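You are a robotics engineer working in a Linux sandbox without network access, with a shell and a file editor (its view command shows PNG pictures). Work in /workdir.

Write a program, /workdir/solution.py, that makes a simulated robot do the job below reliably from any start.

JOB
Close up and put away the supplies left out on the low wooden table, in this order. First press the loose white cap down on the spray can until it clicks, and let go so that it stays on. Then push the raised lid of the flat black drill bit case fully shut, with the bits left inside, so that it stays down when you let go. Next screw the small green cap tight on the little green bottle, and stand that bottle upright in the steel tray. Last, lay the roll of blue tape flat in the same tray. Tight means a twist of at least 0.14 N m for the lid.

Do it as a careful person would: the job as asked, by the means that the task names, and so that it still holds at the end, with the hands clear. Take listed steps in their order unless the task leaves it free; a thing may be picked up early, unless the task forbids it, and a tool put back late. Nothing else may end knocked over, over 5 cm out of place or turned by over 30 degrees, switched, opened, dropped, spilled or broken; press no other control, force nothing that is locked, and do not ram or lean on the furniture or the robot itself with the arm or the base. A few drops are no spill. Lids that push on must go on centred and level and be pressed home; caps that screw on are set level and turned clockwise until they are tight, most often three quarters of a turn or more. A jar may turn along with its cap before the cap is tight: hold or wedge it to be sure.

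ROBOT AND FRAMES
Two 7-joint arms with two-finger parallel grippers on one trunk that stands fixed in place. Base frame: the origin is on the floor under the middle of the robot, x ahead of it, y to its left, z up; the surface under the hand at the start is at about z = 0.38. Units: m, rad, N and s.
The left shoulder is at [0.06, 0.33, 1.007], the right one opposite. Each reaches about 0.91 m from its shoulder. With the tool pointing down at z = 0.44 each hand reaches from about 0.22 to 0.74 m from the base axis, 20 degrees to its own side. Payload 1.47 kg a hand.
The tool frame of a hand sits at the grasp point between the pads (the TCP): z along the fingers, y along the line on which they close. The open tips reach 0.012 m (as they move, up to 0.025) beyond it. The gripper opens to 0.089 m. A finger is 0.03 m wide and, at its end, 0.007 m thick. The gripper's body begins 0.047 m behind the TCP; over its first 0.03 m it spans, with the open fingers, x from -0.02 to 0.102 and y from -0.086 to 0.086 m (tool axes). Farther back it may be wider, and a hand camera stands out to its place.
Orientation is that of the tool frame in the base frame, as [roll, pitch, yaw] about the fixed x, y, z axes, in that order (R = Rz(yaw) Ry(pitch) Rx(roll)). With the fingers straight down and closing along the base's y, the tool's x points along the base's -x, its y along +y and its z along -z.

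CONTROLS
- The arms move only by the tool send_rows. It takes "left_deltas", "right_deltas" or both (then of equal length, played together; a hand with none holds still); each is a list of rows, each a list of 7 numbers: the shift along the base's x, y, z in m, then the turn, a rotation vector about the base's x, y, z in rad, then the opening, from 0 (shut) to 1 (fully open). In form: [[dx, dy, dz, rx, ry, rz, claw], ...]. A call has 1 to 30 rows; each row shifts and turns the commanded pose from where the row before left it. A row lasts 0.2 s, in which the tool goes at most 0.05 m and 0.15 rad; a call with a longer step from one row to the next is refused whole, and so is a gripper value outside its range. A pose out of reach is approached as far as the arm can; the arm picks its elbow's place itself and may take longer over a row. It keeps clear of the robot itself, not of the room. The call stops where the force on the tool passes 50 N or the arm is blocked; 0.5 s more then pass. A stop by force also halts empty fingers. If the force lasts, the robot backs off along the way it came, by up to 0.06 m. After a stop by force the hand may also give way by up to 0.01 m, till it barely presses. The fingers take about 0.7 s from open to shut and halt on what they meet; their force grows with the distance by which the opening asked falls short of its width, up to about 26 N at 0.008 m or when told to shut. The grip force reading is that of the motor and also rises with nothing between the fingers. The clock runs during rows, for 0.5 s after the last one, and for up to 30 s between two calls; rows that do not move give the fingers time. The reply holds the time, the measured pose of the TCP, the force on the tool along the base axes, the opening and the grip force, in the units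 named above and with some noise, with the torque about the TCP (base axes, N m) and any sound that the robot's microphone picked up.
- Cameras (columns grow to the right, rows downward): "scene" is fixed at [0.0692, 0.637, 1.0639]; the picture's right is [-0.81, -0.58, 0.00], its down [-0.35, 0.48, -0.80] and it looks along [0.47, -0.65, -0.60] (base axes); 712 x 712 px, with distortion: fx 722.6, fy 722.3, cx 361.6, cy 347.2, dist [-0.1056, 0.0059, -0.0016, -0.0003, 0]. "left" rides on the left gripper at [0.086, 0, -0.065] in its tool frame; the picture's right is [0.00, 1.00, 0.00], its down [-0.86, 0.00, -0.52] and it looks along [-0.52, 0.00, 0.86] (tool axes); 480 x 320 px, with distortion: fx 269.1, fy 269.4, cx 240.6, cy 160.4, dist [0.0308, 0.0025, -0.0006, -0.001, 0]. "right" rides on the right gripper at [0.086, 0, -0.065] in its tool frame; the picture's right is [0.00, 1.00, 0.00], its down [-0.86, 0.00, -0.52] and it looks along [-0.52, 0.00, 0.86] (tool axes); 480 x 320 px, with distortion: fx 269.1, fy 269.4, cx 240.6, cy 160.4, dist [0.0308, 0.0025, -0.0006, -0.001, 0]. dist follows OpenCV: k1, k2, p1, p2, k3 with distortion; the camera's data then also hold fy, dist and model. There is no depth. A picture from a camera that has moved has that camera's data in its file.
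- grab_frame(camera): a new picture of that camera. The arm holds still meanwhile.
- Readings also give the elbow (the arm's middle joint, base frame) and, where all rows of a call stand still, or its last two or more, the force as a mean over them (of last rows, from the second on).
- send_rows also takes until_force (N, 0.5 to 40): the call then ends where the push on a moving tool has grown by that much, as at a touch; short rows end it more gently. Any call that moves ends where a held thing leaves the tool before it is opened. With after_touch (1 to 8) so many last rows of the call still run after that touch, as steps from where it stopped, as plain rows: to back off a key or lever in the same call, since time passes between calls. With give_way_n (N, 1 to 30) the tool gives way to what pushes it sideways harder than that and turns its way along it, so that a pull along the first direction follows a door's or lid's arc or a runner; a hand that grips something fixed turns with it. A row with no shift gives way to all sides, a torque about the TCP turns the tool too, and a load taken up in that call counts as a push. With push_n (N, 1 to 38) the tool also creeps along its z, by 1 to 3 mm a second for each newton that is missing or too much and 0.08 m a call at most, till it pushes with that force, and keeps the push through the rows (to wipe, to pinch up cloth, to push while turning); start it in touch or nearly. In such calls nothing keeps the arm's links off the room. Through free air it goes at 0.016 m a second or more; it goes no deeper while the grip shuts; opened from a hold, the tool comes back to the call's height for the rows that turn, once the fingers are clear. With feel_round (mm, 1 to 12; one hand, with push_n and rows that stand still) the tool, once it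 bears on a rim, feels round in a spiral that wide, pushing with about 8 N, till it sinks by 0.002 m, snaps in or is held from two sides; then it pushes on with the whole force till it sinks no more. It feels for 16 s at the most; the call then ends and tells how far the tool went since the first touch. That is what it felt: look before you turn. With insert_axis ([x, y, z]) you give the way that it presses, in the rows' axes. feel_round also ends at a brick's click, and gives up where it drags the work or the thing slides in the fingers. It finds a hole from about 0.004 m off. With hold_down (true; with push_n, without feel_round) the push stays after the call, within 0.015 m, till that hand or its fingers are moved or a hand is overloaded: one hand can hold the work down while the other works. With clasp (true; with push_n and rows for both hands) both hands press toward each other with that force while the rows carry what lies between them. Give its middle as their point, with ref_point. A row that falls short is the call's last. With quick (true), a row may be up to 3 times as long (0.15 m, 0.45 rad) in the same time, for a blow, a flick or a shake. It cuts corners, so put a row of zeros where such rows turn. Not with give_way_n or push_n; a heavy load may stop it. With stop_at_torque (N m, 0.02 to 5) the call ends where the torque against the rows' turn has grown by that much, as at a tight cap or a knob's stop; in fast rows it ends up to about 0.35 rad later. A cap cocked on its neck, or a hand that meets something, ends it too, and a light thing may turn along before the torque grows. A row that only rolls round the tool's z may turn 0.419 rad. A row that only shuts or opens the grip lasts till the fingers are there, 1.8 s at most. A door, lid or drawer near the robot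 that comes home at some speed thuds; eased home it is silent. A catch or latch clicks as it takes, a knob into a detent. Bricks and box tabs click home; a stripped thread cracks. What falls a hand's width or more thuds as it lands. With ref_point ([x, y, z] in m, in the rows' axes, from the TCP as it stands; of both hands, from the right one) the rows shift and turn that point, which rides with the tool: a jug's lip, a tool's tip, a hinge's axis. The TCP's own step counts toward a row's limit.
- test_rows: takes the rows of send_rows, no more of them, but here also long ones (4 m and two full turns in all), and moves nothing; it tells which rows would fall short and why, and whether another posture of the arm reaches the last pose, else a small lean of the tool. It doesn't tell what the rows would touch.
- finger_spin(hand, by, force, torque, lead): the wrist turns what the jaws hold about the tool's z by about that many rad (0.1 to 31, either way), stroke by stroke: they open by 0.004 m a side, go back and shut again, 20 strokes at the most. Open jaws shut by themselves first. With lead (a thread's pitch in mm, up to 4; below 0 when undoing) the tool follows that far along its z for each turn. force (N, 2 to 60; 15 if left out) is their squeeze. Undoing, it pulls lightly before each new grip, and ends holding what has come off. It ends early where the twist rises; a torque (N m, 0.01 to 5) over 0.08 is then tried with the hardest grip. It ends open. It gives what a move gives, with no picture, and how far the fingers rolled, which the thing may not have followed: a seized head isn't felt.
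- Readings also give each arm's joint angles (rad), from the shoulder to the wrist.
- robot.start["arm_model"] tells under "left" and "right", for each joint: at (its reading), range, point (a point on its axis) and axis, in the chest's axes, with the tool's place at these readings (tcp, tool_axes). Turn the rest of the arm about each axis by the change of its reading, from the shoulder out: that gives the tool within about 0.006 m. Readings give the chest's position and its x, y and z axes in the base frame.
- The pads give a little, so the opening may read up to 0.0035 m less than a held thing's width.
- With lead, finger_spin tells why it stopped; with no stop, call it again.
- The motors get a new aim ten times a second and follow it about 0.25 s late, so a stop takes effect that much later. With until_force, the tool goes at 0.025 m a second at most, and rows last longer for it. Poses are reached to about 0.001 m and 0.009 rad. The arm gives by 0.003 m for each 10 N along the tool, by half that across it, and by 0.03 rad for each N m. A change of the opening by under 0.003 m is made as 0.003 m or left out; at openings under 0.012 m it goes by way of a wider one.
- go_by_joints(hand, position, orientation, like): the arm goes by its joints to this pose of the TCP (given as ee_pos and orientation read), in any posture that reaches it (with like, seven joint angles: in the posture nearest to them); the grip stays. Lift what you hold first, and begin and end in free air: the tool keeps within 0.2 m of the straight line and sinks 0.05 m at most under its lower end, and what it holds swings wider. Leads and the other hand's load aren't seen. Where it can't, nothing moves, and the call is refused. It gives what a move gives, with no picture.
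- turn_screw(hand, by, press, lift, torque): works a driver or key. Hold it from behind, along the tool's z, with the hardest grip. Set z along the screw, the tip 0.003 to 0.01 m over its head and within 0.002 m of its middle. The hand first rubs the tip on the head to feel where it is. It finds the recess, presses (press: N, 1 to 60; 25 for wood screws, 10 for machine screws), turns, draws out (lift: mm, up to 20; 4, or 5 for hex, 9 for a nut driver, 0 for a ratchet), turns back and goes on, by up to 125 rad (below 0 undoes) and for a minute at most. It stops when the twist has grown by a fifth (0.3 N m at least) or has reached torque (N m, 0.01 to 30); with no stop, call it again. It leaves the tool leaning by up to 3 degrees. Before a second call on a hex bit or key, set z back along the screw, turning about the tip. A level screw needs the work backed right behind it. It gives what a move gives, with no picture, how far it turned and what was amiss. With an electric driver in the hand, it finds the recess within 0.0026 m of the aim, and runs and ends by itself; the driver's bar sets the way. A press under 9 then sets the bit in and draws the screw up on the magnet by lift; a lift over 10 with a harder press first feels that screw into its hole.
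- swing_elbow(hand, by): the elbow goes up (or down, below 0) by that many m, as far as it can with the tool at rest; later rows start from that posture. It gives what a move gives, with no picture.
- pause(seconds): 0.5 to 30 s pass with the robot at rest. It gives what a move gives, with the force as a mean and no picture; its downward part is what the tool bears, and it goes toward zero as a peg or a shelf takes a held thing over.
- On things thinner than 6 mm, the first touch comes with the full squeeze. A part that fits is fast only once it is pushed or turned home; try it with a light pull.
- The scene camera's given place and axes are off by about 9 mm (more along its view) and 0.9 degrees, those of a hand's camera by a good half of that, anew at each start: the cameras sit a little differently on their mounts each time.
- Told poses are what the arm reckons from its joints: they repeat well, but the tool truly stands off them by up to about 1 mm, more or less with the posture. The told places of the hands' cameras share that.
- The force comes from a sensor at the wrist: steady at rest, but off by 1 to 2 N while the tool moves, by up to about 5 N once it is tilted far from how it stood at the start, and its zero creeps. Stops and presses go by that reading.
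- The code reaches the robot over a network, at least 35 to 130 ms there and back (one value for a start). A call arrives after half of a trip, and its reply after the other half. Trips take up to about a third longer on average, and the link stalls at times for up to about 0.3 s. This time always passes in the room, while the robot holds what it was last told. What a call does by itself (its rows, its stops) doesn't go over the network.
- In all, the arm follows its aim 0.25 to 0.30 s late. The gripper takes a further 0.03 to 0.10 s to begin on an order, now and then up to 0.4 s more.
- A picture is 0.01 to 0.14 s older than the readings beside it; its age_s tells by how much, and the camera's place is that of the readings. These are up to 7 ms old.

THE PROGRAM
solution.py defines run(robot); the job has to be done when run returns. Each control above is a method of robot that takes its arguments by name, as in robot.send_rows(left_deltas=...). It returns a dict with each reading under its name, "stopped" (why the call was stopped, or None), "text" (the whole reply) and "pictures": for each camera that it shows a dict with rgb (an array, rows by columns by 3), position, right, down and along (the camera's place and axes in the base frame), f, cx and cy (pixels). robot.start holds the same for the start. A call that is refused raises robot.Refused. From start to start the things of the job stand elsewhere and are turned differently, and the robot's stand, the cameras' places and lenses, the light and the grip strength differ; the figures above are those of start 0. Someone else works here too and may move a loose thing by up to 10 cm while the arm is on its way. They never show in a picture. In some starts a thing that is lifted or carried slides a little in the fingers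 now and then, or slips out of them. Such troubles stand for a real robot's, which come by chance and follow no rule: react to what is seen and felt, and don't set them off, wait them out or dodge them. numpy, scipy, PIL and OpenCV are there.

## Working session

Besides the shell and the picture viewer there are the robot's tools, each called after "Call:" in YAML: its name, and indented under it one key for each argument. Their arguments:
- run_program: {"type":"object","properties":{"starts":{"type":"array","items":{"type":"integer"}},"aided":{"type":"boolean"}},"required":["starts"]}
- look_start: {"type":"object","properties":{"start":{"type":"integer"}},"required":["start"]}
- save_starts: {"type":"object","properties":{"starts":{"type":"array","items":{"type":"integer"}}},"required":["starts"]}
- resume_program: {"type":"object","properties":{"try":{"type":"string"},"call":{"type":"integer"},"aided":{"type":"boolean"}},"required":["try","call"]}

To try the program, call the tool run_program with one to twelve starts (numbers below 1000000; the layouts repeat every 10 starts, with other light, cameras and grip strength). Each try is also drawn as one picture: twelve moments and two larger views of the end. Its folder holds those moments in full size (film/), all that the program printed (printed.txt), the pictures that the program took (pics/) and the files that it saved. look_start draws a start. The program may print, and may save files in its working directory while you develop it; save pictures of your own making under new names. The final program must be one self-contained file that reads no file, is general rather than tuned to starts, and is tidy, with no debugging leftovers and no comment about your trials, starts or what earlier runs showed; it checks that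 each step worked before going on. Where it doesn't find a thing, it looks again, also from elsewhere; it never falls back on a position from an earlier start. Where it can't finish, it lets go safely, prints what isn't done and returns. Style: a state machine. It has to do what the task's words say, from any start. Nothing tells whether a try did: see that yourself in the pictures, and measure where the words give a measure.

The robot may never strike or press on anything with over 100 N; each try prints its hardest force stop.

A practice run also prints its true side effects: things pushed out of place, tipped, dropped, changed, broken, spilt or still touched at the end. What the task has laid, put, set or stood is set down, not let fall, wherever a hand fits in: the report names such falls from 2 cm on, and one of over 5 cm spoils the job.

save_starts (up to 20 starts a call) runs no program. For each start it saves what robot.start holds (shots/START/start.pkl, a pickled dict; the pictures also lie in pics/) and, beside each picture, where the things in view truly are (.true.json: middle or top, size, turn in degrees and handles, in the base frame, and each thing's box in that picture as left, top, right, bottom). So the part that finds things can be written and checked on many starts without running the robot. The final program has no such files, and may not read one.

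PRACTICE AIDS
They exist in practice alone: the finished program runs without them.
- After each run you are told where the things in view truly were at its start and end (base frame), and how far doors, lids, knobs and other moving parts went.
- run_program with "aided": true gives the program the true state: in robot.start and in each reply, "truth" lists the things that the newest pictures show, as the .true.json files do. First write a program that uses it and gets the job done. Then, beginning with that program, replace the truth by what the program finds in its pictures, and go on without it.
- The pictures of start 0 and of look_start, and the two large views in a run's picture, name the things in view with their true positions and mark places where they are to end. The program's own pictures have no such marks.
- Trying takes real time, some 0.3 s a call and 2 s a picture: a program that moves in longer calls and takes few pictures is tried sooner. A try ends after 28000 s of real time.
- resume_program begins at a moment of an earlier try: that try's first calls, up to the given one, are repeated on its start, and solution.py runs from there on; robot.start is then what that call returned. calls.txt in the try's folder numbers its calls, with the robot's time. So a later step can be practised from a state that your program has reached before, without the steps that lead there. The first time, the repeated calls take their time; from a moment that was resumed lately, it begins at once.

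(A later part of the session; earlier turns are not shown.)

Call:
run_program:
  starts: [78,85,88,95,98,90,91,92,93,94,96,97]
  aided: true

```text
start 78: the program ran to its end; ended at 397 s after 297 calls; force stops 0; side effects: none; picture: runs/038_start78/film.png
truly, at the start (base frame, m): spray can middle [0.598, -0.285, 0.469], turned -28.0 degrees; drill bit case lid middle [0.545, -0.19, 0.428], turned to 100.0 degrees (shut 0.0, open 120.0); empty oil bottle middle [0.726, -0.116, 0.444], turned 1.0 degrees; bolt dish top [0.361, -0.234, 0.384], turned 147.0 degrees; insulating tape middle [0.395, -0.079, 0.389], turned -21.0 degrees; lid middle [0.28, -0.37, 0.406], turned -90.0 degrees; box bolt middle [0.372, -0.291, 0.39], turned 112.0 degrees; lid middle [0.57, 0.05, 0.388], turned -90.0 degrees; box bolt middle [0.331, -0.263, 0.39], turned 112.0 degrees; parts tray middle [0.361, -0.234, 0.392], turned 147.0 degrees; job sheet middle [0.556, -0.064, 0.381], its own corners [[0.511, 0.014, 0.38], [0.466, -0.081, 0.381], [0.6, -0.143, 0.38], [0.645, -0.048, 0.38]], 100% lying open; drill bit middle [0.496, -0.18, 0.387], turned -90.0 degrees; drill bit middle [0.51, -0.185, 0.387], turned -90.0 degrees; drill bit case middle [0.51, -0.19, 0.39], turned -90.0 degrees; drill bit middle [0.524, -0.19, 0.387], turned -90.0 degrees; seat lock hook middle [0.35, 0.44, 0.724], slid to -0.0 (shut 0.0, open 0.012)
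truly, at the end (base frame, m): spray can middle [0.599, -0.287, 0.469], turned -28.0 degrees; drill bit case lid middle [0.511, -0.189, 0.403], turned to -0.0 degrees (shut 0.0, open 120.0); empty oil bottle middle [0.404, -0.252, 0.448], turned -24.0 degrees; bolt dish top [0.361, -0.234, 0.384], turned 147.0 degrees; insulating tape middle [0.335, -0.217, 0.393], turned -13.0 degrees; lid middle [0.404, -0.252, 0.508], turned 176.0 degrees; seat lock hook middle [0.35, 0.44, 0.724], slid to -0.0 (shut 0.0, open 0.012); lid middle [0.599, -0.287, 0.553], turned 39.0 degrees; box bolt middle [0.372, -0.291, 0.39], turned 112.0 degrees; box bolt middle [0.331, -0.263, 0.39], turned 112.0 degrees
truly, parts that move: drill bit case lid turns from 0 (shut) to 120 (open) degrees: 100 at the start, -0 to 100 on the way, -0 at the end; seat lock hook slides from 0 (shut) to 12 (open) mm: -0 at the start, -0 to -0 on the way, -0 at the end

start 85: the program ran to its end; ended at 420 s after 313 calls; force stops 0; side effects: none; picture: runs/038_start85/film.png
truly, at the start (base frame, m): spray can middle [0.597, -0.023, 0.469], turned -78.0 degrees; drill bit case lid middle [0.545, 0.06, 0.428], turned to 100.0 degrees (shut 0.0, open 120.0); empty oil bottle middle [0.656, 0.16, 0.444], turned 107.0 degrees; bolt dish top [0.356, 0.036, 0.384], turned 92.0 degrees; insulating tape middle [0.43, 0.17, 0.389], turned -90.0 degrees; lid middle [0.28, -0.12, 0.406], turned -90.0 degrees; job sheet middle [0.556, 0.185, 0.381], its own corners [[0.511, 0.264, 0.38], [0.466, 0.169, 0.381], [0.601, 0.107, 0.38], [0.645, 0.202, 0.38]], 100% lying open; drill bit middle [0.496, 0.07, 0.387], turned -90.0 degrees; lid middle [0.57, 0.3, 0.388], turned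 -90.0 degrees; drill bit middle [0.51, 0.065, 0.387], turned -90.0 degrees; box bolt middle [0.314, 0.044, 0.39], turned 57.0 degrees; box bolt middle [0.317, -0.006, 0.39], turned 57.0 degrees; parts tray middle [0.356, 0.036, 0.392], turned 92.0 degrees; drill bit case middle [0.51, 0.06, 0.39], turned -90.0 degrees; drill bit middle [0.524, 0.06, 0.387], turned -90.0 degrees
truly, at the end (base frame, m): spray can middle [0.598, -0.023, 0.469], turned -78.0 degrees; drill bit case lid middle [0.511, 0.059, 0.403], turned to -0.0 degrees (shut 0.0, open 120.0); empty oil bottle middle [0.367, -0.008, 0.448], turned 22.0 degrees; bolt dish top [0.356, 0.036, 0.384], turned 92.0 degrees; insulating tape middle [0.354, 0.067, 0.393], turned 56.0 degrees; lid middle [0.367, -0.008, 0.508], turned -171.0 degrees; lid middle [0.598, -0.023, 0.553], turned 24.0 degrees; box bolt middle [0.317, -0.006, 0.39], turned 57.0 degrees
truly, parts that move: drill bit case lid turns from 0 (shut) to 120 (open) degrees: 100 at the start, -0 to 100 on the way, -0 at the end

start 88: the program ran to its end; ended at 392 s after 295 calls; force stops 0; side effects: none; picture: runs/038_start88/film.png
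truly, at the start (base frame, m): spray can middle [0.598, -0.285, 0.469], turned -28.0 degrees; drill bit case lid middle [0.545, -0.19, 0.428], turned to 100.0 degrees (shut 0.0, open 120.0); empty oil bottle middle [0.726, -0.116, 0.444], turned 1.0 degrees; bolt dish top [0.361, -0.234, 0.384], turned 147.0 degrees; insulating tape middle [0.395, -0.079, 0.389], turned -21.0 degrees; lid middle [0.28, -0.37, 0.406], turned -90.0 degrees; box bolt middle [0.372, -0.291, 0.39], turned 112.0 degrees; box bolt middle [0.331, -0.263, 0.39], turned 112.0 degrees; parts tray middle [0.361, -0.234, 0.392], turned 147.0 degrees; lid middle [0.57, 0.05, 0.388], turned -90.0 degrees; drill bit case middle [0.51, -0.19, 0.39], turned -90.0 degrees; drill bit middle [0.524, -0.19, 0.387], turned -90.0 degrees; drill bit middle [0.51, -0.185, 0.387], turned -90.0 degrees; drill bit middle [0.496, -0.18, 0.387], turned -90.0 degrees; job sheet middle [0.556, -0.064, 0.381], its own corners [[0.511, 0.014, 0.38], [0.466, -0.081, 0.381], [0.6, -0.143, 0.38], [0.645, -0.048, 0.38]], 100% lying open
truly, at the end (base frame, m): spray can middle [0.598, -0.284, 0.469], turned -28.0 degrees; drill bit case lid middle [0.51, -0.19, 0.403], turned to -0.0 degrees (shut 0.0, open 120.0); empty oil bottle middle [0.404, -0.251, 0.448], turned -15.0 degrees; bolt dish top [0.361, -0.234, 0.384], turned 147.0 degrees; insulating tape middle [0.335, -0.217, 0.393], turned -12.0 degrees; lid middle [0.404, -0.251, 0.508], turned -177.0 degrees; lid middle [0.598, -0.284, 0.553], turned 39.0 degrees; box bolt middle [0.372, -0.291, 0.39], turned 112.0 degrees; box bolt middle [0.331, -0.263, 0.39], turned 112.0 degrees
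truly, parts that move: drill bit case lid turns from 0 (shut) to 120 (open) degrees: 100 at the start, -0 to 100 on the way, -0 at the end

start 95: the program ran to its end; ended at 435 s after 325 calls; force stops 0; side effects: none; picture: runs/038_start95/film.png
truly, at the start (base frame, m): spray can middle [0.597, -0.023, 0.469], turned -78.0 degrees; drill bit case lid middle [0.545, 0.06, 0.428], turned to 100.0 degrees (shut 0.0, open 120.0); empty oil bottle middle [0.656, 0.16, 0.444], turned 107.0 degrees; bolt dish top [0.356, 0.036, 0.384], turned 92.0 degrees; insulating tape middle [0.43, 0.17, 0.389], turned -90.0 degrees; lid middle [0.57, 0.3, 0.388], turned -90.0 degrees; lid middle [0.28, -0.12, 0.406], turned -90.0 degrees; drill bit case middle [0.51, 0.06, 0.39], turned -90.0 degrees; drill bit middle [0.524, 0.06, 0.387], turned -90.0 degrees; drill bit middle [0.51, 0.065, 0.387], turned -90.0 degrees; drill bit middle [0.496, 0.07, 0.387], turned -90.0 degrees; job sheet middle [0.556, 0.186, 0.381], its own corners [[0.511, 0.264, 0.38], [0.466, 0.169, 0.381], [0.6, 0.107, 0.38], [0.645, 0.202, 0.38]], 100% lying open; box bolt middle [0.317, -0.006, 0.39], turned 57.0 degrees; parts tray middle [0.356, 0.036, 0.392], turned 92.0 degrees; box bolt middle [0.314, 0.044, 0.39], turned 57.0 degrees
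truly, at the end (base frame, m): spray can middle [0.597, -0.023, 0.469], turned -78.0 degrees; drill bit case lid middle [0.51, 0.059, 0.403], turned to -0.0 degrees (shut 0.0, open 120.0); empty oil bottle middle [0.367, -0.008, 0.448], turned 22.0 degrees; bolt dish top [0.356, 0.036, 0.384], turned 92.0 degrees; insulating tape middle [0.359, 0.06, 0.393], turned 47.0 degrees; lid middle [0.367, -0.008, 0.508], turned 179.0 degrees; lid middle [0.597, -0.023, 0.553], turned 23.0 degrees
truly, parts that move: drill bit case lid turns from 0 (shut) to 120 (open) degrees: 100 at the start, -0 to 100 on the way, -0 at the end

start 98: the program ran to its end; ended at 408 s after 302 calls; force stops 0; side effects: none; picture: runs/038_start98/film.png
truly, at the start (base frame, m): spray can middle [0.598, -0.285, 0.469], turned -28.0 degrees; drill bit case lid middle [0.545, -0.19, 0.428], turned to 100.0 degrees (shut 0.0, open 120.0); empty oil bottle middle [0.726, -0.116, 0.444], turned 1.0 degrees; bolt dish top [0.361, -0.234, 0.384], turned 147.0 degrees; insulating tape middle [0.395, -0.079, 0.389], turned -21.0 degrees; lid middle [0.28, -0.37, 0.406], turned -90.0 degrees; lid middle [0.57, 0.05, 0.388], turned -90.0 degrees; box bolt middle [0.372, -0.291, 0.39], turned 112.0 degrees; box bolt middle [0.331, -0.263, 0.39], turned 112.0 degrees; parts tray middle [0.361, -0.234, 0.392], turned 147.0 degrees
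truly, at the end (base frame, m): spray can middle [0.597, -0.285, 0.469], turned -28.0 degrees; drill bit case lid middle [0.51, -0.189, 0.403], turned to -0.0 degrees (shut 0.0, open 120.0); empty oil bottle middle [0.403, -0.25, 0.448], turned -8.0 degrees; bolt dish top [0.361, -0.234, 0.384], turned 147.0 degrees; insulating tape middle [0.335, -0.218, 0.393], turned -12.0 degrees; lid middle [0.597, -0.285, 0.553], turned 20.0 degrees; box bolt middle [0.331, -0.263, 0.39], turned 112.0 degrees
truly, parts that move: drill bit case lid turns from 0 (shut) to 120 (open) degrees: 100 at the start, -0 to 100 on the way, -0 at the end

start 90: the program ran to its end; ended at 423 s after 307 calls; force stops 0; side effects: none; picture: runs/038_start90/film.png
truly, at the start (base frame, m): spray can middle [0.383, -0.396, 0.469], turned 67.0 degrees; drill bit case lid middle [0.545, 0.01, 0.428], turned to 100.0 degrees (shut 0.0, open 120.0); empty oil bottle middle [0.7, 0.169, 0.444], turned -156.0 degrees; bolt dish top [0.311, 0.009, 0.384], turned -5.0 degrees; insulating tape middle [0.409, 0.137, 0.389], turned -175.0 degrees; job sheet middle [0.556, 0.136, 0.381], its own corners [[0.511, 0.214, 0.38], [0.466, 0.119, 0.381], [0.6, 0.057, 0.38], [0.645, 0.152, 0.38]], 100% lying open; lid middle [0.57, 0.25, 0.388], turned -90.0 degrees; box bolt middle [0.324, 0.049, 0.39], turned -40.0 degrees; drill bit middle [0.496, 0.02, 0.387], turned -90.0 degrees; drill bit middle [0.51, 0.015, 0.387], turned -90.0 degrees; box bolt middle [0.274, 0.051, 0.39], turned 31.0 degrees; drill bit case middle [0.51, 0.01, 0.39], turned -90.0 degrees; drill bit middle [0.524, 0.01, 0.387], turned -90.0 degrees; parts tray middle [0.311, 0.009, 0.392],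 turned -5.0 degrees; lid middle [0.28, -0.17, 0.406], turned -90.0 degrees
truly, at the end (base frame, m): spray can middle [0.381, -0.395, 0.469], turned 67.0 degrees; drill bit case lid middle [0.512, 0.008, 0.403], turned to -0.0 degrees (shut 0.0, open 120.0); empty oil bottle middle [0.266, 0.001, 0.448], turned 101.0 degrees; bolt dish top [0.311, 0.009, 0.384], turned -5.0 degrees; insulating tape middle [0.346, 0.006, 0.393], turned -123.0 degrees; lid middle [0.381, -0.395, 0.553], turned 13.0 degrees; seat lock hook middle [0.35, 0.64, 0.724], slid to -0.0 (shut 0.0, open 0.012); lid middle [0.266, 0.001, 0.508], turned 82.0 degrees
truly, parts that move: drill bit case lid turns from 0 (shut) to 120 (open) degrees: 100 at the start, -0 to 100 on the way, -0 at the end; seat lock hook slides from 0 (shut) to 12 (open) mm: -0 at the start, -0 to -0 on the way, -0 at the end

start 91: the program ran to its end; ended at 413 s after 312 calls; force stops 0; side effects: none; picture: runs/038_start91/film.png
truly, at the start (base frame, m): spray can middle [0.518, -0.203, 0.469], turned -45.0 degrees; drill bit case lid middle [0.545, 0.01, 0.428], turned to 100.0 degrees (shut 0.0, open 120.0); empty oil bottle middle [0.678, -0.028, 0.444], turned 129.0 degrees; bolt dish top [0.311, -0.003, 0.384], turned 83.0 degrees; insulating tape middle [0.43, 0.12, 0.389], turned -90.0 degrees; lid middle [0.57, 0.25, 0.388], turned -90.0 degrees; job sheet middle [0.556, 0.136, 0.381], its own corners [[0.511, 0.214, 0.38], [0.466, 0.119, 0.381], [0.6, 0.057, 0.38], [0.645, 0.152, 0.38]], 100% lying open; drill bit middle [0.524, 0.01, 0.387], turned -90.0 degrees; drill bit middle [0.51, 0.015, 0.387], turned -90.0 degrees
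truly, at the end (base frame, m): spray can middle [0.515, -0.201, 0.469], turned -45.0 degrees; drill bit case lid middle [0.51, 0.009, 0.403], turned to -0.0 degrees (shut 0.0, open 120.0); empty oil bottle middle [0.317, -0.047, 0.448], turned 128.0 degrees; bolt dish top [0.311, -0.003, 0.384], turned 83.0 degrees; insulating tape middle [0.315, 0.033, 0.393], turned -38.0 degrees; lid middle [0.515, -0.201, 0.553], turned 6.0 degrees; seat lock hook middle [0.35, 0.64, 0.724], slid to -0.0 (shut 0.0, open 0.012); lid middle [0.317, -0.047, 0.508], turned -161.0 degrees; job sheet middle [0.556, 0.136, 0.381], its own corners [[0.511, 0.214, 0.38], [0.466, 0.119, 0.381], [0.6, 0.057, 0.38], [0.645, 0.152, 0.38]], 100% lying open
truly, parts that move: drill bit case lid turns from 0 (shut) to 120 (open) degrees: 100 at the start, -0 to 100 on the way, -0 at the end; seat lock hook slides from 0 (shut) to 12 (open) mm: -0 at the start, -0 to -0 on the way, -0 at the end

start 92: the program ran to its end; ended at 442 s after 308 calls; force stops 0; side effects: none; picture: runs/038_start92/film.png
truly, at the start (base frame, m): spray can middle [0.37, -0.26, 0.469], turned -153.0 degrees; drill bit case lid middle [0.595, 0.06, 0.428], turned to 100.0 degrees (shut 0.0, open 120.0); empty oil bottle middle [0.72, 0.187, 0.444], turned -28.0 degrees; bolt dish top [0.405, 0.012, 0.384], turned -177.0 degrees; insulating tape middle [0.432, 0.17, 0.389], turned 88.0 degrees; lid middle [0.33, -0.12, 0.406], turned -90.0 degrees; box bolt middle [0.447, -0.027, 0.39], turned 147.0 degrees; box bolt middle [0.397, -0.03, 0.39], turned 148.0 degrees; parts tray middle [0.405, 0.012, 0.392], turned -177.0 degrees; lid middle [0.62, 0.3, 0.388], turned -90.0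 degrees; drill bit case middle [0.56, 0.06, 0.39], turned -90.0 degrees; drill bit middle [0.574, 0.06, 0.387], turned -90.0 degrees; drill bit middle [0.56, 0.065, 0.387], turned -90.0 degrees; drill bit middle [0.546, 0.07, 0.387], turned -90.0 degrees; job sheet middle [0.606, 0.186, 0.381], its own corners [[0.561, 0.264, 0.38], [0.516, 0.169, 0.381], [0.65, 0.107, 0.38], [0.695, 0.202, 0.38]], 100% lying open
truly, at the end (base frame, m): spray can middle [0.37, -0.26, 0.469], turned -153.0 degrees; drill bit case lid middle [0.561, 0.059, 0.403], turned to -0.0 degrees (shut 0.0, open 120.0); empty oil bottle middle [0.446, 0.023, 0.448], turned 161.0 degrees; bolt dish top [0.405, 0.012, 0.384], turned -177.0 degrees; insulating tape middle [0.372, 0.01, 0.393], turned 19.0 degrees; lid middle [0.37, -0.26, 0.553], turned -89.0 degrees; lid middle [0.446, 0.023, 0.508], turned 158.0 degrees
truly, parts that move: drill bit case lid turns from 0 (shut) to 120 (open) degrees: 100 at the start, -0 to 100 on the way, -0 at the end

start 93: the program ran to its end; ended at 421 s after 300 calls; force stops 0; side effects: none; picture: runs/038_start93/film.png
truly, at the start (base frame, m): spray can middle [0.337, -0.251, 0.469], turned 43.0 degrees; drill bit case lid middle [0.545, 0.11, 0.428], turned to 100.0 degrees (shut 0.0, open 120.0); empty oil bottle middle [0.709, 0.258, 0.444], turned 143.0 degrees; bolt dish top [0.417, -0.084, 0.384], turned -74.0 degrees; insulating tape middle [0.43, 0.22, 0.389], turned -90.0 degrees; lid middle [0.57, 0.35, 0.388], turned -90.0 degrees; job sheet middle [0.556, 0.235, 0.381], its own corners [[0.511, 0.314, 0.38], [0.466, 0.219, 0.381], [0.601, 0.157, 0.38], [0.645, 0.252, 0.38]], 100% lying open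; box bolt middle [0.459, -0.082, 0.39], turned -109.0 degrees; parts tray middle [0.417, -0.084, 0.392], turned -74.0 degrees; box bolt middle [0.445, -0.034, 0.39], turned -109.0 degrees; drill bit middle [0.496, 0.12, 0.387], turned -90.0 degrees; lid middle [0.28, -0.07, 0.406], turned -90.0 degrees; seat lock hook middle [0.35, 0.74, 0.724], slid to -0.0 (shut 0.0, open 0.012); drill bit middle [0.51, 0.115, 0.387], turned -90.0 degrees; drill bit middle [0.524, 0.11, 0.387], turned -90.0 degrees; drill bit case middle [0.51, 0.11, 0.39], turned -90.0 degrees
truly, at the end (base frame, m): spray can middle [0.337, -0.251, 0.469], turned 43.0 degrees; drill bit case lid middle [0.509, 0.11, 0.403], turned to -0.0 degrees (shut 0.0, open 120.0); empty oil bottle middle [0.397, -0.045, 0.448], turned 151.0 degrees; bolt dish top [0.417, -0.084, 0.384], turned -74.0 degrees; insulating tape middle [0.427, -0.117, 0.393], turned -34.0 degrees; lid middle [0.337, -0.251, 0.553], turned -85.0 degrees; seat lock hook middle [0.35, 0.74, 0.724], slid to -0.0 (shut 0.0, open 0.012); lid middle [0.397, -0.045, 0.508], turned -163.0 degrees; parts tray middle [0.417, -0.084, 0.392], turned -74.0 degrees; box bolt middle [0.459, -0.082, 0.39], turned -109.0 degrees; box bolt middle [0.445, -0.034, 0.39], turned -109.0 degrees
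truly, parts that move: drill bit case lid turns from 0 (shut) to 120 (open) degrees: 100 at the start, -0 to 100 on the way, -0 at the end; seat lock hook slides from 0 (shut) to 12 (open) mm: -0 at the start, -0 to -0 on the way, -0 at the end

start 94: the program ran to its end; ended at 422 s after 311 calls; force stops 0; side effects: none; picture: runs/038_start94/film.png
truly, at the start (base frame, m): spray can middle [0.568, -0.135, 0.469], turned -37.0 degrees; drill bit case lid middle [0.545, 0.06, 0.428], turned to 100.0 degrees (shut 0.0, open 120.0); empty oil bottle middle [0.656, 0.106, 0.444], turned -82.0 degrees; bolt dish top [0.346, 0.022, 0.384], turned -79.0 degrees; insulating tape middle [0.43, 0.17, 0.389], turned -90.0 degrees; lid middle [0.28, -0.12, 0.406], turned -90.0 degrees; box bolt middle [0.388, 0.021, 0.39], turned -114.0 degrees; parts tray middle [0.346, 0.022, 0.392], turned -79.0 degrees; box bolt middle [0.379, 0.07, 0.39], turned -114.0 degrees; lid middle [0.57, 0.3, 0.388], turned -90.0 degrees; job sheet middle [0.556, 0.185, 0.381], its own corners [[0.511, 0.264, 0.38], [0.466, 0.169, 0.381], [0.601, 0.107, 0.38], [0.645, 0.202, 0.38]], 100% lying open; drill bit middle [0.496, 0.07, 0.387], turned -90.0 degrees; drill bit middle [0.51, 0.065, 0.387], turned -90.0 degrees; drill bit case middle [0.51, 0.06, 0.39], turned -90.0 degrees; drill bit middle [0.524, 0.06, 0.387], turned -90.0 degrees
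truly, at the end (base frame, m): spray can middle [0.568, -0.135, 0.469], turned -37.0 degrees; drill bit case lid middle [0.512, 0.062, 0.403], turned to -0.0 degrees (shut 0.0, open 120.0); empty oil bottle middle [0.33, 0.063, 0.448], turned -67.0 degrees; bolt dish top [0.346, 0.022, 0.384], turned -79.0 degrees; insulating tape middle [0.353, -0.011, 0.393], turned -116.0 degrees; lid middle [0.568, -0.135, 0.553], turned -27.0 degrees; lid middle [0.33, 0.063, 0.508], turned -149.0 degrees
truly, parts that move: drill bit case lid turns from 0 (shut) to 120 (open) degrees: 100 at the start, -0 to 100 on the way, -0 at the end

start 96: the program ran to its end; ended at 643 s after 424 calls; force stops 0; side effects: none; picture: runs/038_start96/film.png
truly, at the start (base frame, m): spray can middle [0.498, -0.139, 0.469], turned 89.0 degrees; drill bit case lid middle [0.545, 0.01, 0.428], turned to 100.0 degrees (shut 0.0, open 120.0); empty oil bottle middle [0.685, 0.08, 0.444], turned 95.0 degrees; bolt dish top [0.29, -0.02, 0.384], turned -91.0 degrees; insulating tape middle [0.419, 0.006, 0.389], turned -74.0 degrees; lid middle [0.28, -0.17, 0.406], turned -90.0 degrees; lid middle [0.57, 0.25, 0.388], turned -90.0 degrees; job sheet middle [0.556, 0.135, 0.381], its own corners [[0.511, 0.214, 0.38], [0.466, 0.119, 0.381], [0.6, 0.057, 0.38], [0.645, 0.152, 0.38]], 100% lying open; drill bit case middle [0.51, 0.01, 0.39], turned -90.0 degrees; box bolt middle [0.331, -0.03, 0.39], turned -126.0 degrees; drill bit middle [0.524, 0.01, 0.387], turned -90.0 degrees; drill bit middle [0.51, 0.015, 0.387], turned -90.0 degrees; drill bit middle [0.496, 0.02, 0.387], turned -90.0 degrees
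truly, at the end (base frame, m): spray can middle [0.498, -0.139, 0.469], turned 89.0 degrees; drill bit case lid middle [0.511, 0.009, 0.403], turned to -0.0 degrees (shut 0.0, open 120.0); empty oil bottle middle [0.282, 0.025, 0.448], turned 132.0 degrees; bolt dish top [0.29, -0.02, 0.384], turned -91.0 degrees; insulating tape middle [0.289, -0.055, 0.393], turned 173.0 degrees; lid middle [0.498, -0.139, 0.553], turned -83.0 degrees; lid middle [0.282, 0.025, 0.508], turned -115.0 degrees
truly, parts that move: drill bit case lid turns from 0 (shut) to 120 (open) degrees: 100 at the start, -0 to 100 on the way, -0 at the end

start 97: the program ran to its end; ended at 442 s after 314 calls; force stops 0; side effects: none; picture: runs/038_start97/film.png
truly, at the start (base frame, m): spray can middle [0.46, -0.164, 0.469], turned -158.0 degrees; drill bit case lid middle [0.545, 0.11, 0.428], turned to 100.0 degrees (shut 0.0, open 120.0); empty oil bottle middle [0.726, 0.166, 0.444], turned -2.0 degrees; bolt dish top [0.374, 0.085, 0.384], turned 81.0 degrees; insulating tape middle [0.43, 0.22, 0.389], turned -90.0 degrees; drill bit case middle [0.51, 0.11, 0.39], turned -90.0 degrees; drill bit middle [0.524, 0.11, 0.387], turned -90.0 degrees; drill bit middle [0.51, 0.115, 0.387], turned -90.0 degrees; drill bit middle [0.496, 0.12, 0.387], turned -90.0 degrees; lid middle [0.28, -0.07, 0.406], turned -90.0 degrees; parts tray middle [0.374, 0.085, 0.392], turned 81.0 degrees; lid middle [0.57, 0.35, 0.388], turned -90.0 degrees; job sheet middle [0.556, 0.236, 0.381], its own corners [[0.511, 0.314, 0.38], [0.466, 0.219, 0.381], [0.6, 0.157, 0.38], [0.645, 0.252, 0.38]], 100% lying open; box bolt middle [0.327, 0.051, 0.39], turned 46.0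 degrees; box bolt middle [0.335, 0.101, 0.39], turned 46.0 degrees
truly, at the end (base frame, m): spray can middle [0.46, -0.164, 0.469], turned -158.0 degrees; drill bit case lid middle [0.511, 0.108, 0.403], turned to -0.0 degrees (shut 0.0, open 120.0); empty oil bottle middle [0.377, 0.039, 0.448], turned -147.0 degrees; bolt dish top [0.374, 0.085, 0.384], turned 81.0 degrees; insulating tape middle [0.379, 0.12, 0.393], turned 38.0 degrees; lid middle [0.46, -0.164, 0.553], turned 12.0 degrees; lid middle [0.377, 0.039, 0.508], turned 169.0 degrees
truly, parts that move: drill bit case lid turns from 0 (shut) to 120 (open) degrees: 100 at the start, -0 to 100 on the way, -0 at the end
```

```bash
cd /workdir/dev; cat sum.sh; sh sum.sh 038 2>&1 | cut -c1-250 | head -60
```

```text
for d in /workdir/runs/$1_start*; do echo "== $(basename $d)"; grep -n "setback\|not done\|MOVED\|is done\|unseen\|leant\|FALLEN\|height off" $d/log.txt | cut -c1-220; done
== 038_start78
423:the job is done
== 038_start85
435:the job is done
== 038_start88
421:the job is done
== 038_start90
434:the job is done
== 038_start91
462:the job is done
== 038_start92
437:the job is done
== 038_start93
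426:the job is done
== 038_start94
445:the job is done
== 038_start95
455:the job is done
== 038_start96
154:  setback: the bottle slipped from the fingers
445:  setback: the tape slipped from the fingers
603:the job is done
== 038_start97
440:the job is done
== 038_start98
429:the job is done
```

```bash
cd /workdir/dev; sed -n '138,158p;432,448p' /workdir/runs/038_start96/log.txt | cut -c1-250; grep -h -B12 "slipped" /workdir/runs/02[5-7]*/log.txt /workdir/runs/03[67]*/log.txt | grep -E "left the tool|slipped|truth" | cut -c1-260
```

```text
    l 150.8 [0.6808, 0.0807, 0.6394] yaw -0.00 tilt 0.15 F [0.2, -0.3, -0.1] Tz 0.02 o 0.0887 q [0.2, 1.1, 0.2, 1.3, -0.4, 0.6, -2.5]
    l 152.1 [0.6803, 0.0805, 0.5894] yaw 0.00 tilt 0.15 F [0.1, 0.0, 0.0] Tz -0.01 o 0.0887 q [0.2, 1.3, 0.2, 1.2, -0.5, 0.5, -2.5]
    look 18
    SEE bottle reach 0.012 [0.6836 0.0795 0.38  ]   [0.75 1.   0.42] err [-1.4 -0.5]
    l 154.7 [0.6816, 0.0805, 0.5538] yaw 0.00 tilt 0.15 F [0.1, 0.1, 0.4] Tz 0.01 o 0.046 q [0.3, 1.4, 0.2, 1.2, -0.5, 0.5, -2.5]
    look 19
    SEE bottle reach 0.008 [0.684  0.0792 0.38  ]   [0.75 1.   0.47] err [-1.  -0.8]
    l 157.3 [0.6825, 0.0801, 0.5186] yaw 0.00 tilt 0.15 F [0.2, 0.0, 0.5] Tz 0.02 o 0.046 q [0.3, 1.5, 0.2, 1.0, -0.5, 0.5, -2.5]
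    look 20
    SEE bottle reach 0.008 [0.6842 0.0794 0.38  ]   [0.76 1.   0.47] err [-0.8 -0.6]
    l 158.5 [0.6823, 0.0803, 0.5184] yaw 0.00 tilt 0.15 F [0.1, 0.1, 0.4] Tz 0.0 o 0.046 q [0.3, 1.5, 0.2, 1.0, -0.5, 0.5, -2.5]
    l 159.3 [0.682, 0.0802, 0.5192] yaw 0.00 tilt 0.15 F [0.1, -0.1, 0.2] Tz 0.01 o 0.046 q [0.3, 1.5, 0.2, 1.0, -0.5, 0.5, -2.5]
    l 160.7 [0.682, 0.0802, 0.5192] yaw 0.00 tilt 0.15 F [0.0, 0.0, 0.4] Tz 0.01 o 0.022 q [0.3, 1.5, 0.2, 1.0, -0.5, 0.5, -2.5]
    look 21
    HELD bottle 0.72 [ 0.  -0.5  0. ] lean -0.00 true [ 0.8 -0.7 -0. ] tilt 1
    l 162.3 [0.6817, 0.0797, 0.5446] yaw 0.00 tilt 0.15 F [0.2, 0.1, 0.4] Tz 0.01 o 0.0 q [0.3, 1.4, 0.2, 1.1, -0.5, 0.5, -2.5] stopped in row 2 (left hand): the held thing left the tool; the commanded pose is now the measured one
  setback: the bottle slipped from the fingers
recover
    l 163.8 [0.6817, 0.0797, 0.5445] yaw 0.00 tilt 0.15 F [0.1, 0.1, 0.3] Tz 0.01 o 0.012 q [0.3, 1.4, 0.2, 1.1, -0.5, 0.5, -2.5]
    r 164.7 [0.3907, -0.321, 0.7796] yaw -0.52 tilt 0.00 F [-0.1, -0.1, 0.0] Tz 0.0 o 0.0887 q [-0.9, -0.1, 1.0, 2.7, 0.2, 0.5, -2.7]
    l 166.2 [0.68, 0.081, 0.6377] yaw 0.00 tilt 0.15 F [0.0, -0.2, -0.1] Tz 0.02 o 0.012 q [0.2, 1.1, 0.2, 1.3, -0.5, 0.6, -2.5]
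    SEE tape reach 0.012 [0.4171 0.0047 0.38  ]   [0.78] err [-1.9 -1.3]
    l 448.7 [0.4168, 0.0051, 0.4395] yaw -3.14 tilt 0.01 F [0.5, 0.0, -0.1] Tz 0.01 o 0.0861 q [0.9, 1.4, -0.1, 1.6, 0.7, 0.2, 0.2]
    look 56
    SEE tape reach 0.008 [0.4173 0.0046 0.38  ]   [0.79] err [-1.7 -1.4]
    l 451.3 [0.4167, 0.0052, 0.4042] yaw -3.14 tilt 0.01 F [-0.1, -0.1, 0.1] Tz 0.0 o 0.0861 q [0.9, 1.5, -0.1, 1.5, 0.7, 0.2, 0.2]
    look 57
    SEE tape reach 0.008 [0.4177 0.0043 0.38  ]   [0.74] err [-1.3 -1.7]
    l 452.4 [0.4165, 0.0051, 0.4044] yaw -3.14 tilt 0.01 F [0.0, -0.2, 0.1] Tz 0.0 o 0.0861 q [0.9, 1.5, -0.1, 1.5, 0.7, 0.2, 0.2]
    l 453.3 [0.4182, 0.0043, 0.4052] yaw -3.14 tilt 0.01 F [0.1, -0.1, 0.1] Tz 0.0 o 0.0861 q [0.9, 1.5, -0.1, 1.5, 0.7, 0.2, 0.2]
    l 455.2 [0.4181, 0.0044, 0.4053] yaw -3.14 tilt 0.01 F [0.0, 0.0, 0.1] Tz 0.0 o 0.0593 q [0.9, 1.5, -0.1, 1.5, 0.7, 0.2, 0.2]
    look 58
    HELD tape 0.76 [0.2 0.8 0. ] lean -0.01 true [-1.3 -0.8 -0.5] tilt 0
    l 456.8 [0.418, 0.0043, 0.43] yaw -3.14 tilt 0.01 F [-0.2, 0.4, 0.4] Tz 0.01 o 0.0 q [0.9, 1.4, -0.1, 1.6, 0.7, 0.2, 0.2] stopped in row 2 (left hand): the held thing left the tool; the commanded pose is now the measured one
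  setback: the tape slipped from the fingers
recover
    l 457.7 [0.4181, 0.0039, 0.4299] yaw -3.14 tilt 0.01 F [0.2, -0.1, 0.2] Tz 0.0 o 0.012 q [0.9, 1.4, -0.1, 1.6, 0.7, 0.2, 0.2]
    r 458.6 [0.3894, -0.3207, 0.7802] yaw -0.52 tilt 0.01 F [-0.1, 0.0, 0.0] Tz -0.01 o 0.0887 q [0.1, -0.1, -0.1, 2.8, -0.0, 0.4, -2.6]
    l 365.1 [0.4296, 0.219, 0.4604] yaw 1.80 tilt 0.00 F [0.1, 0.3, 0.3] Tz 0.0 o 0.0144 q [0.3, 1.2, -0.0, 2.1, -0.3, -0.2, -0.8] stopped in row 2 (left hand): the held thing left the tool; the commanded pose is now the measured one
  setback: the tape slipped from the fingers
```

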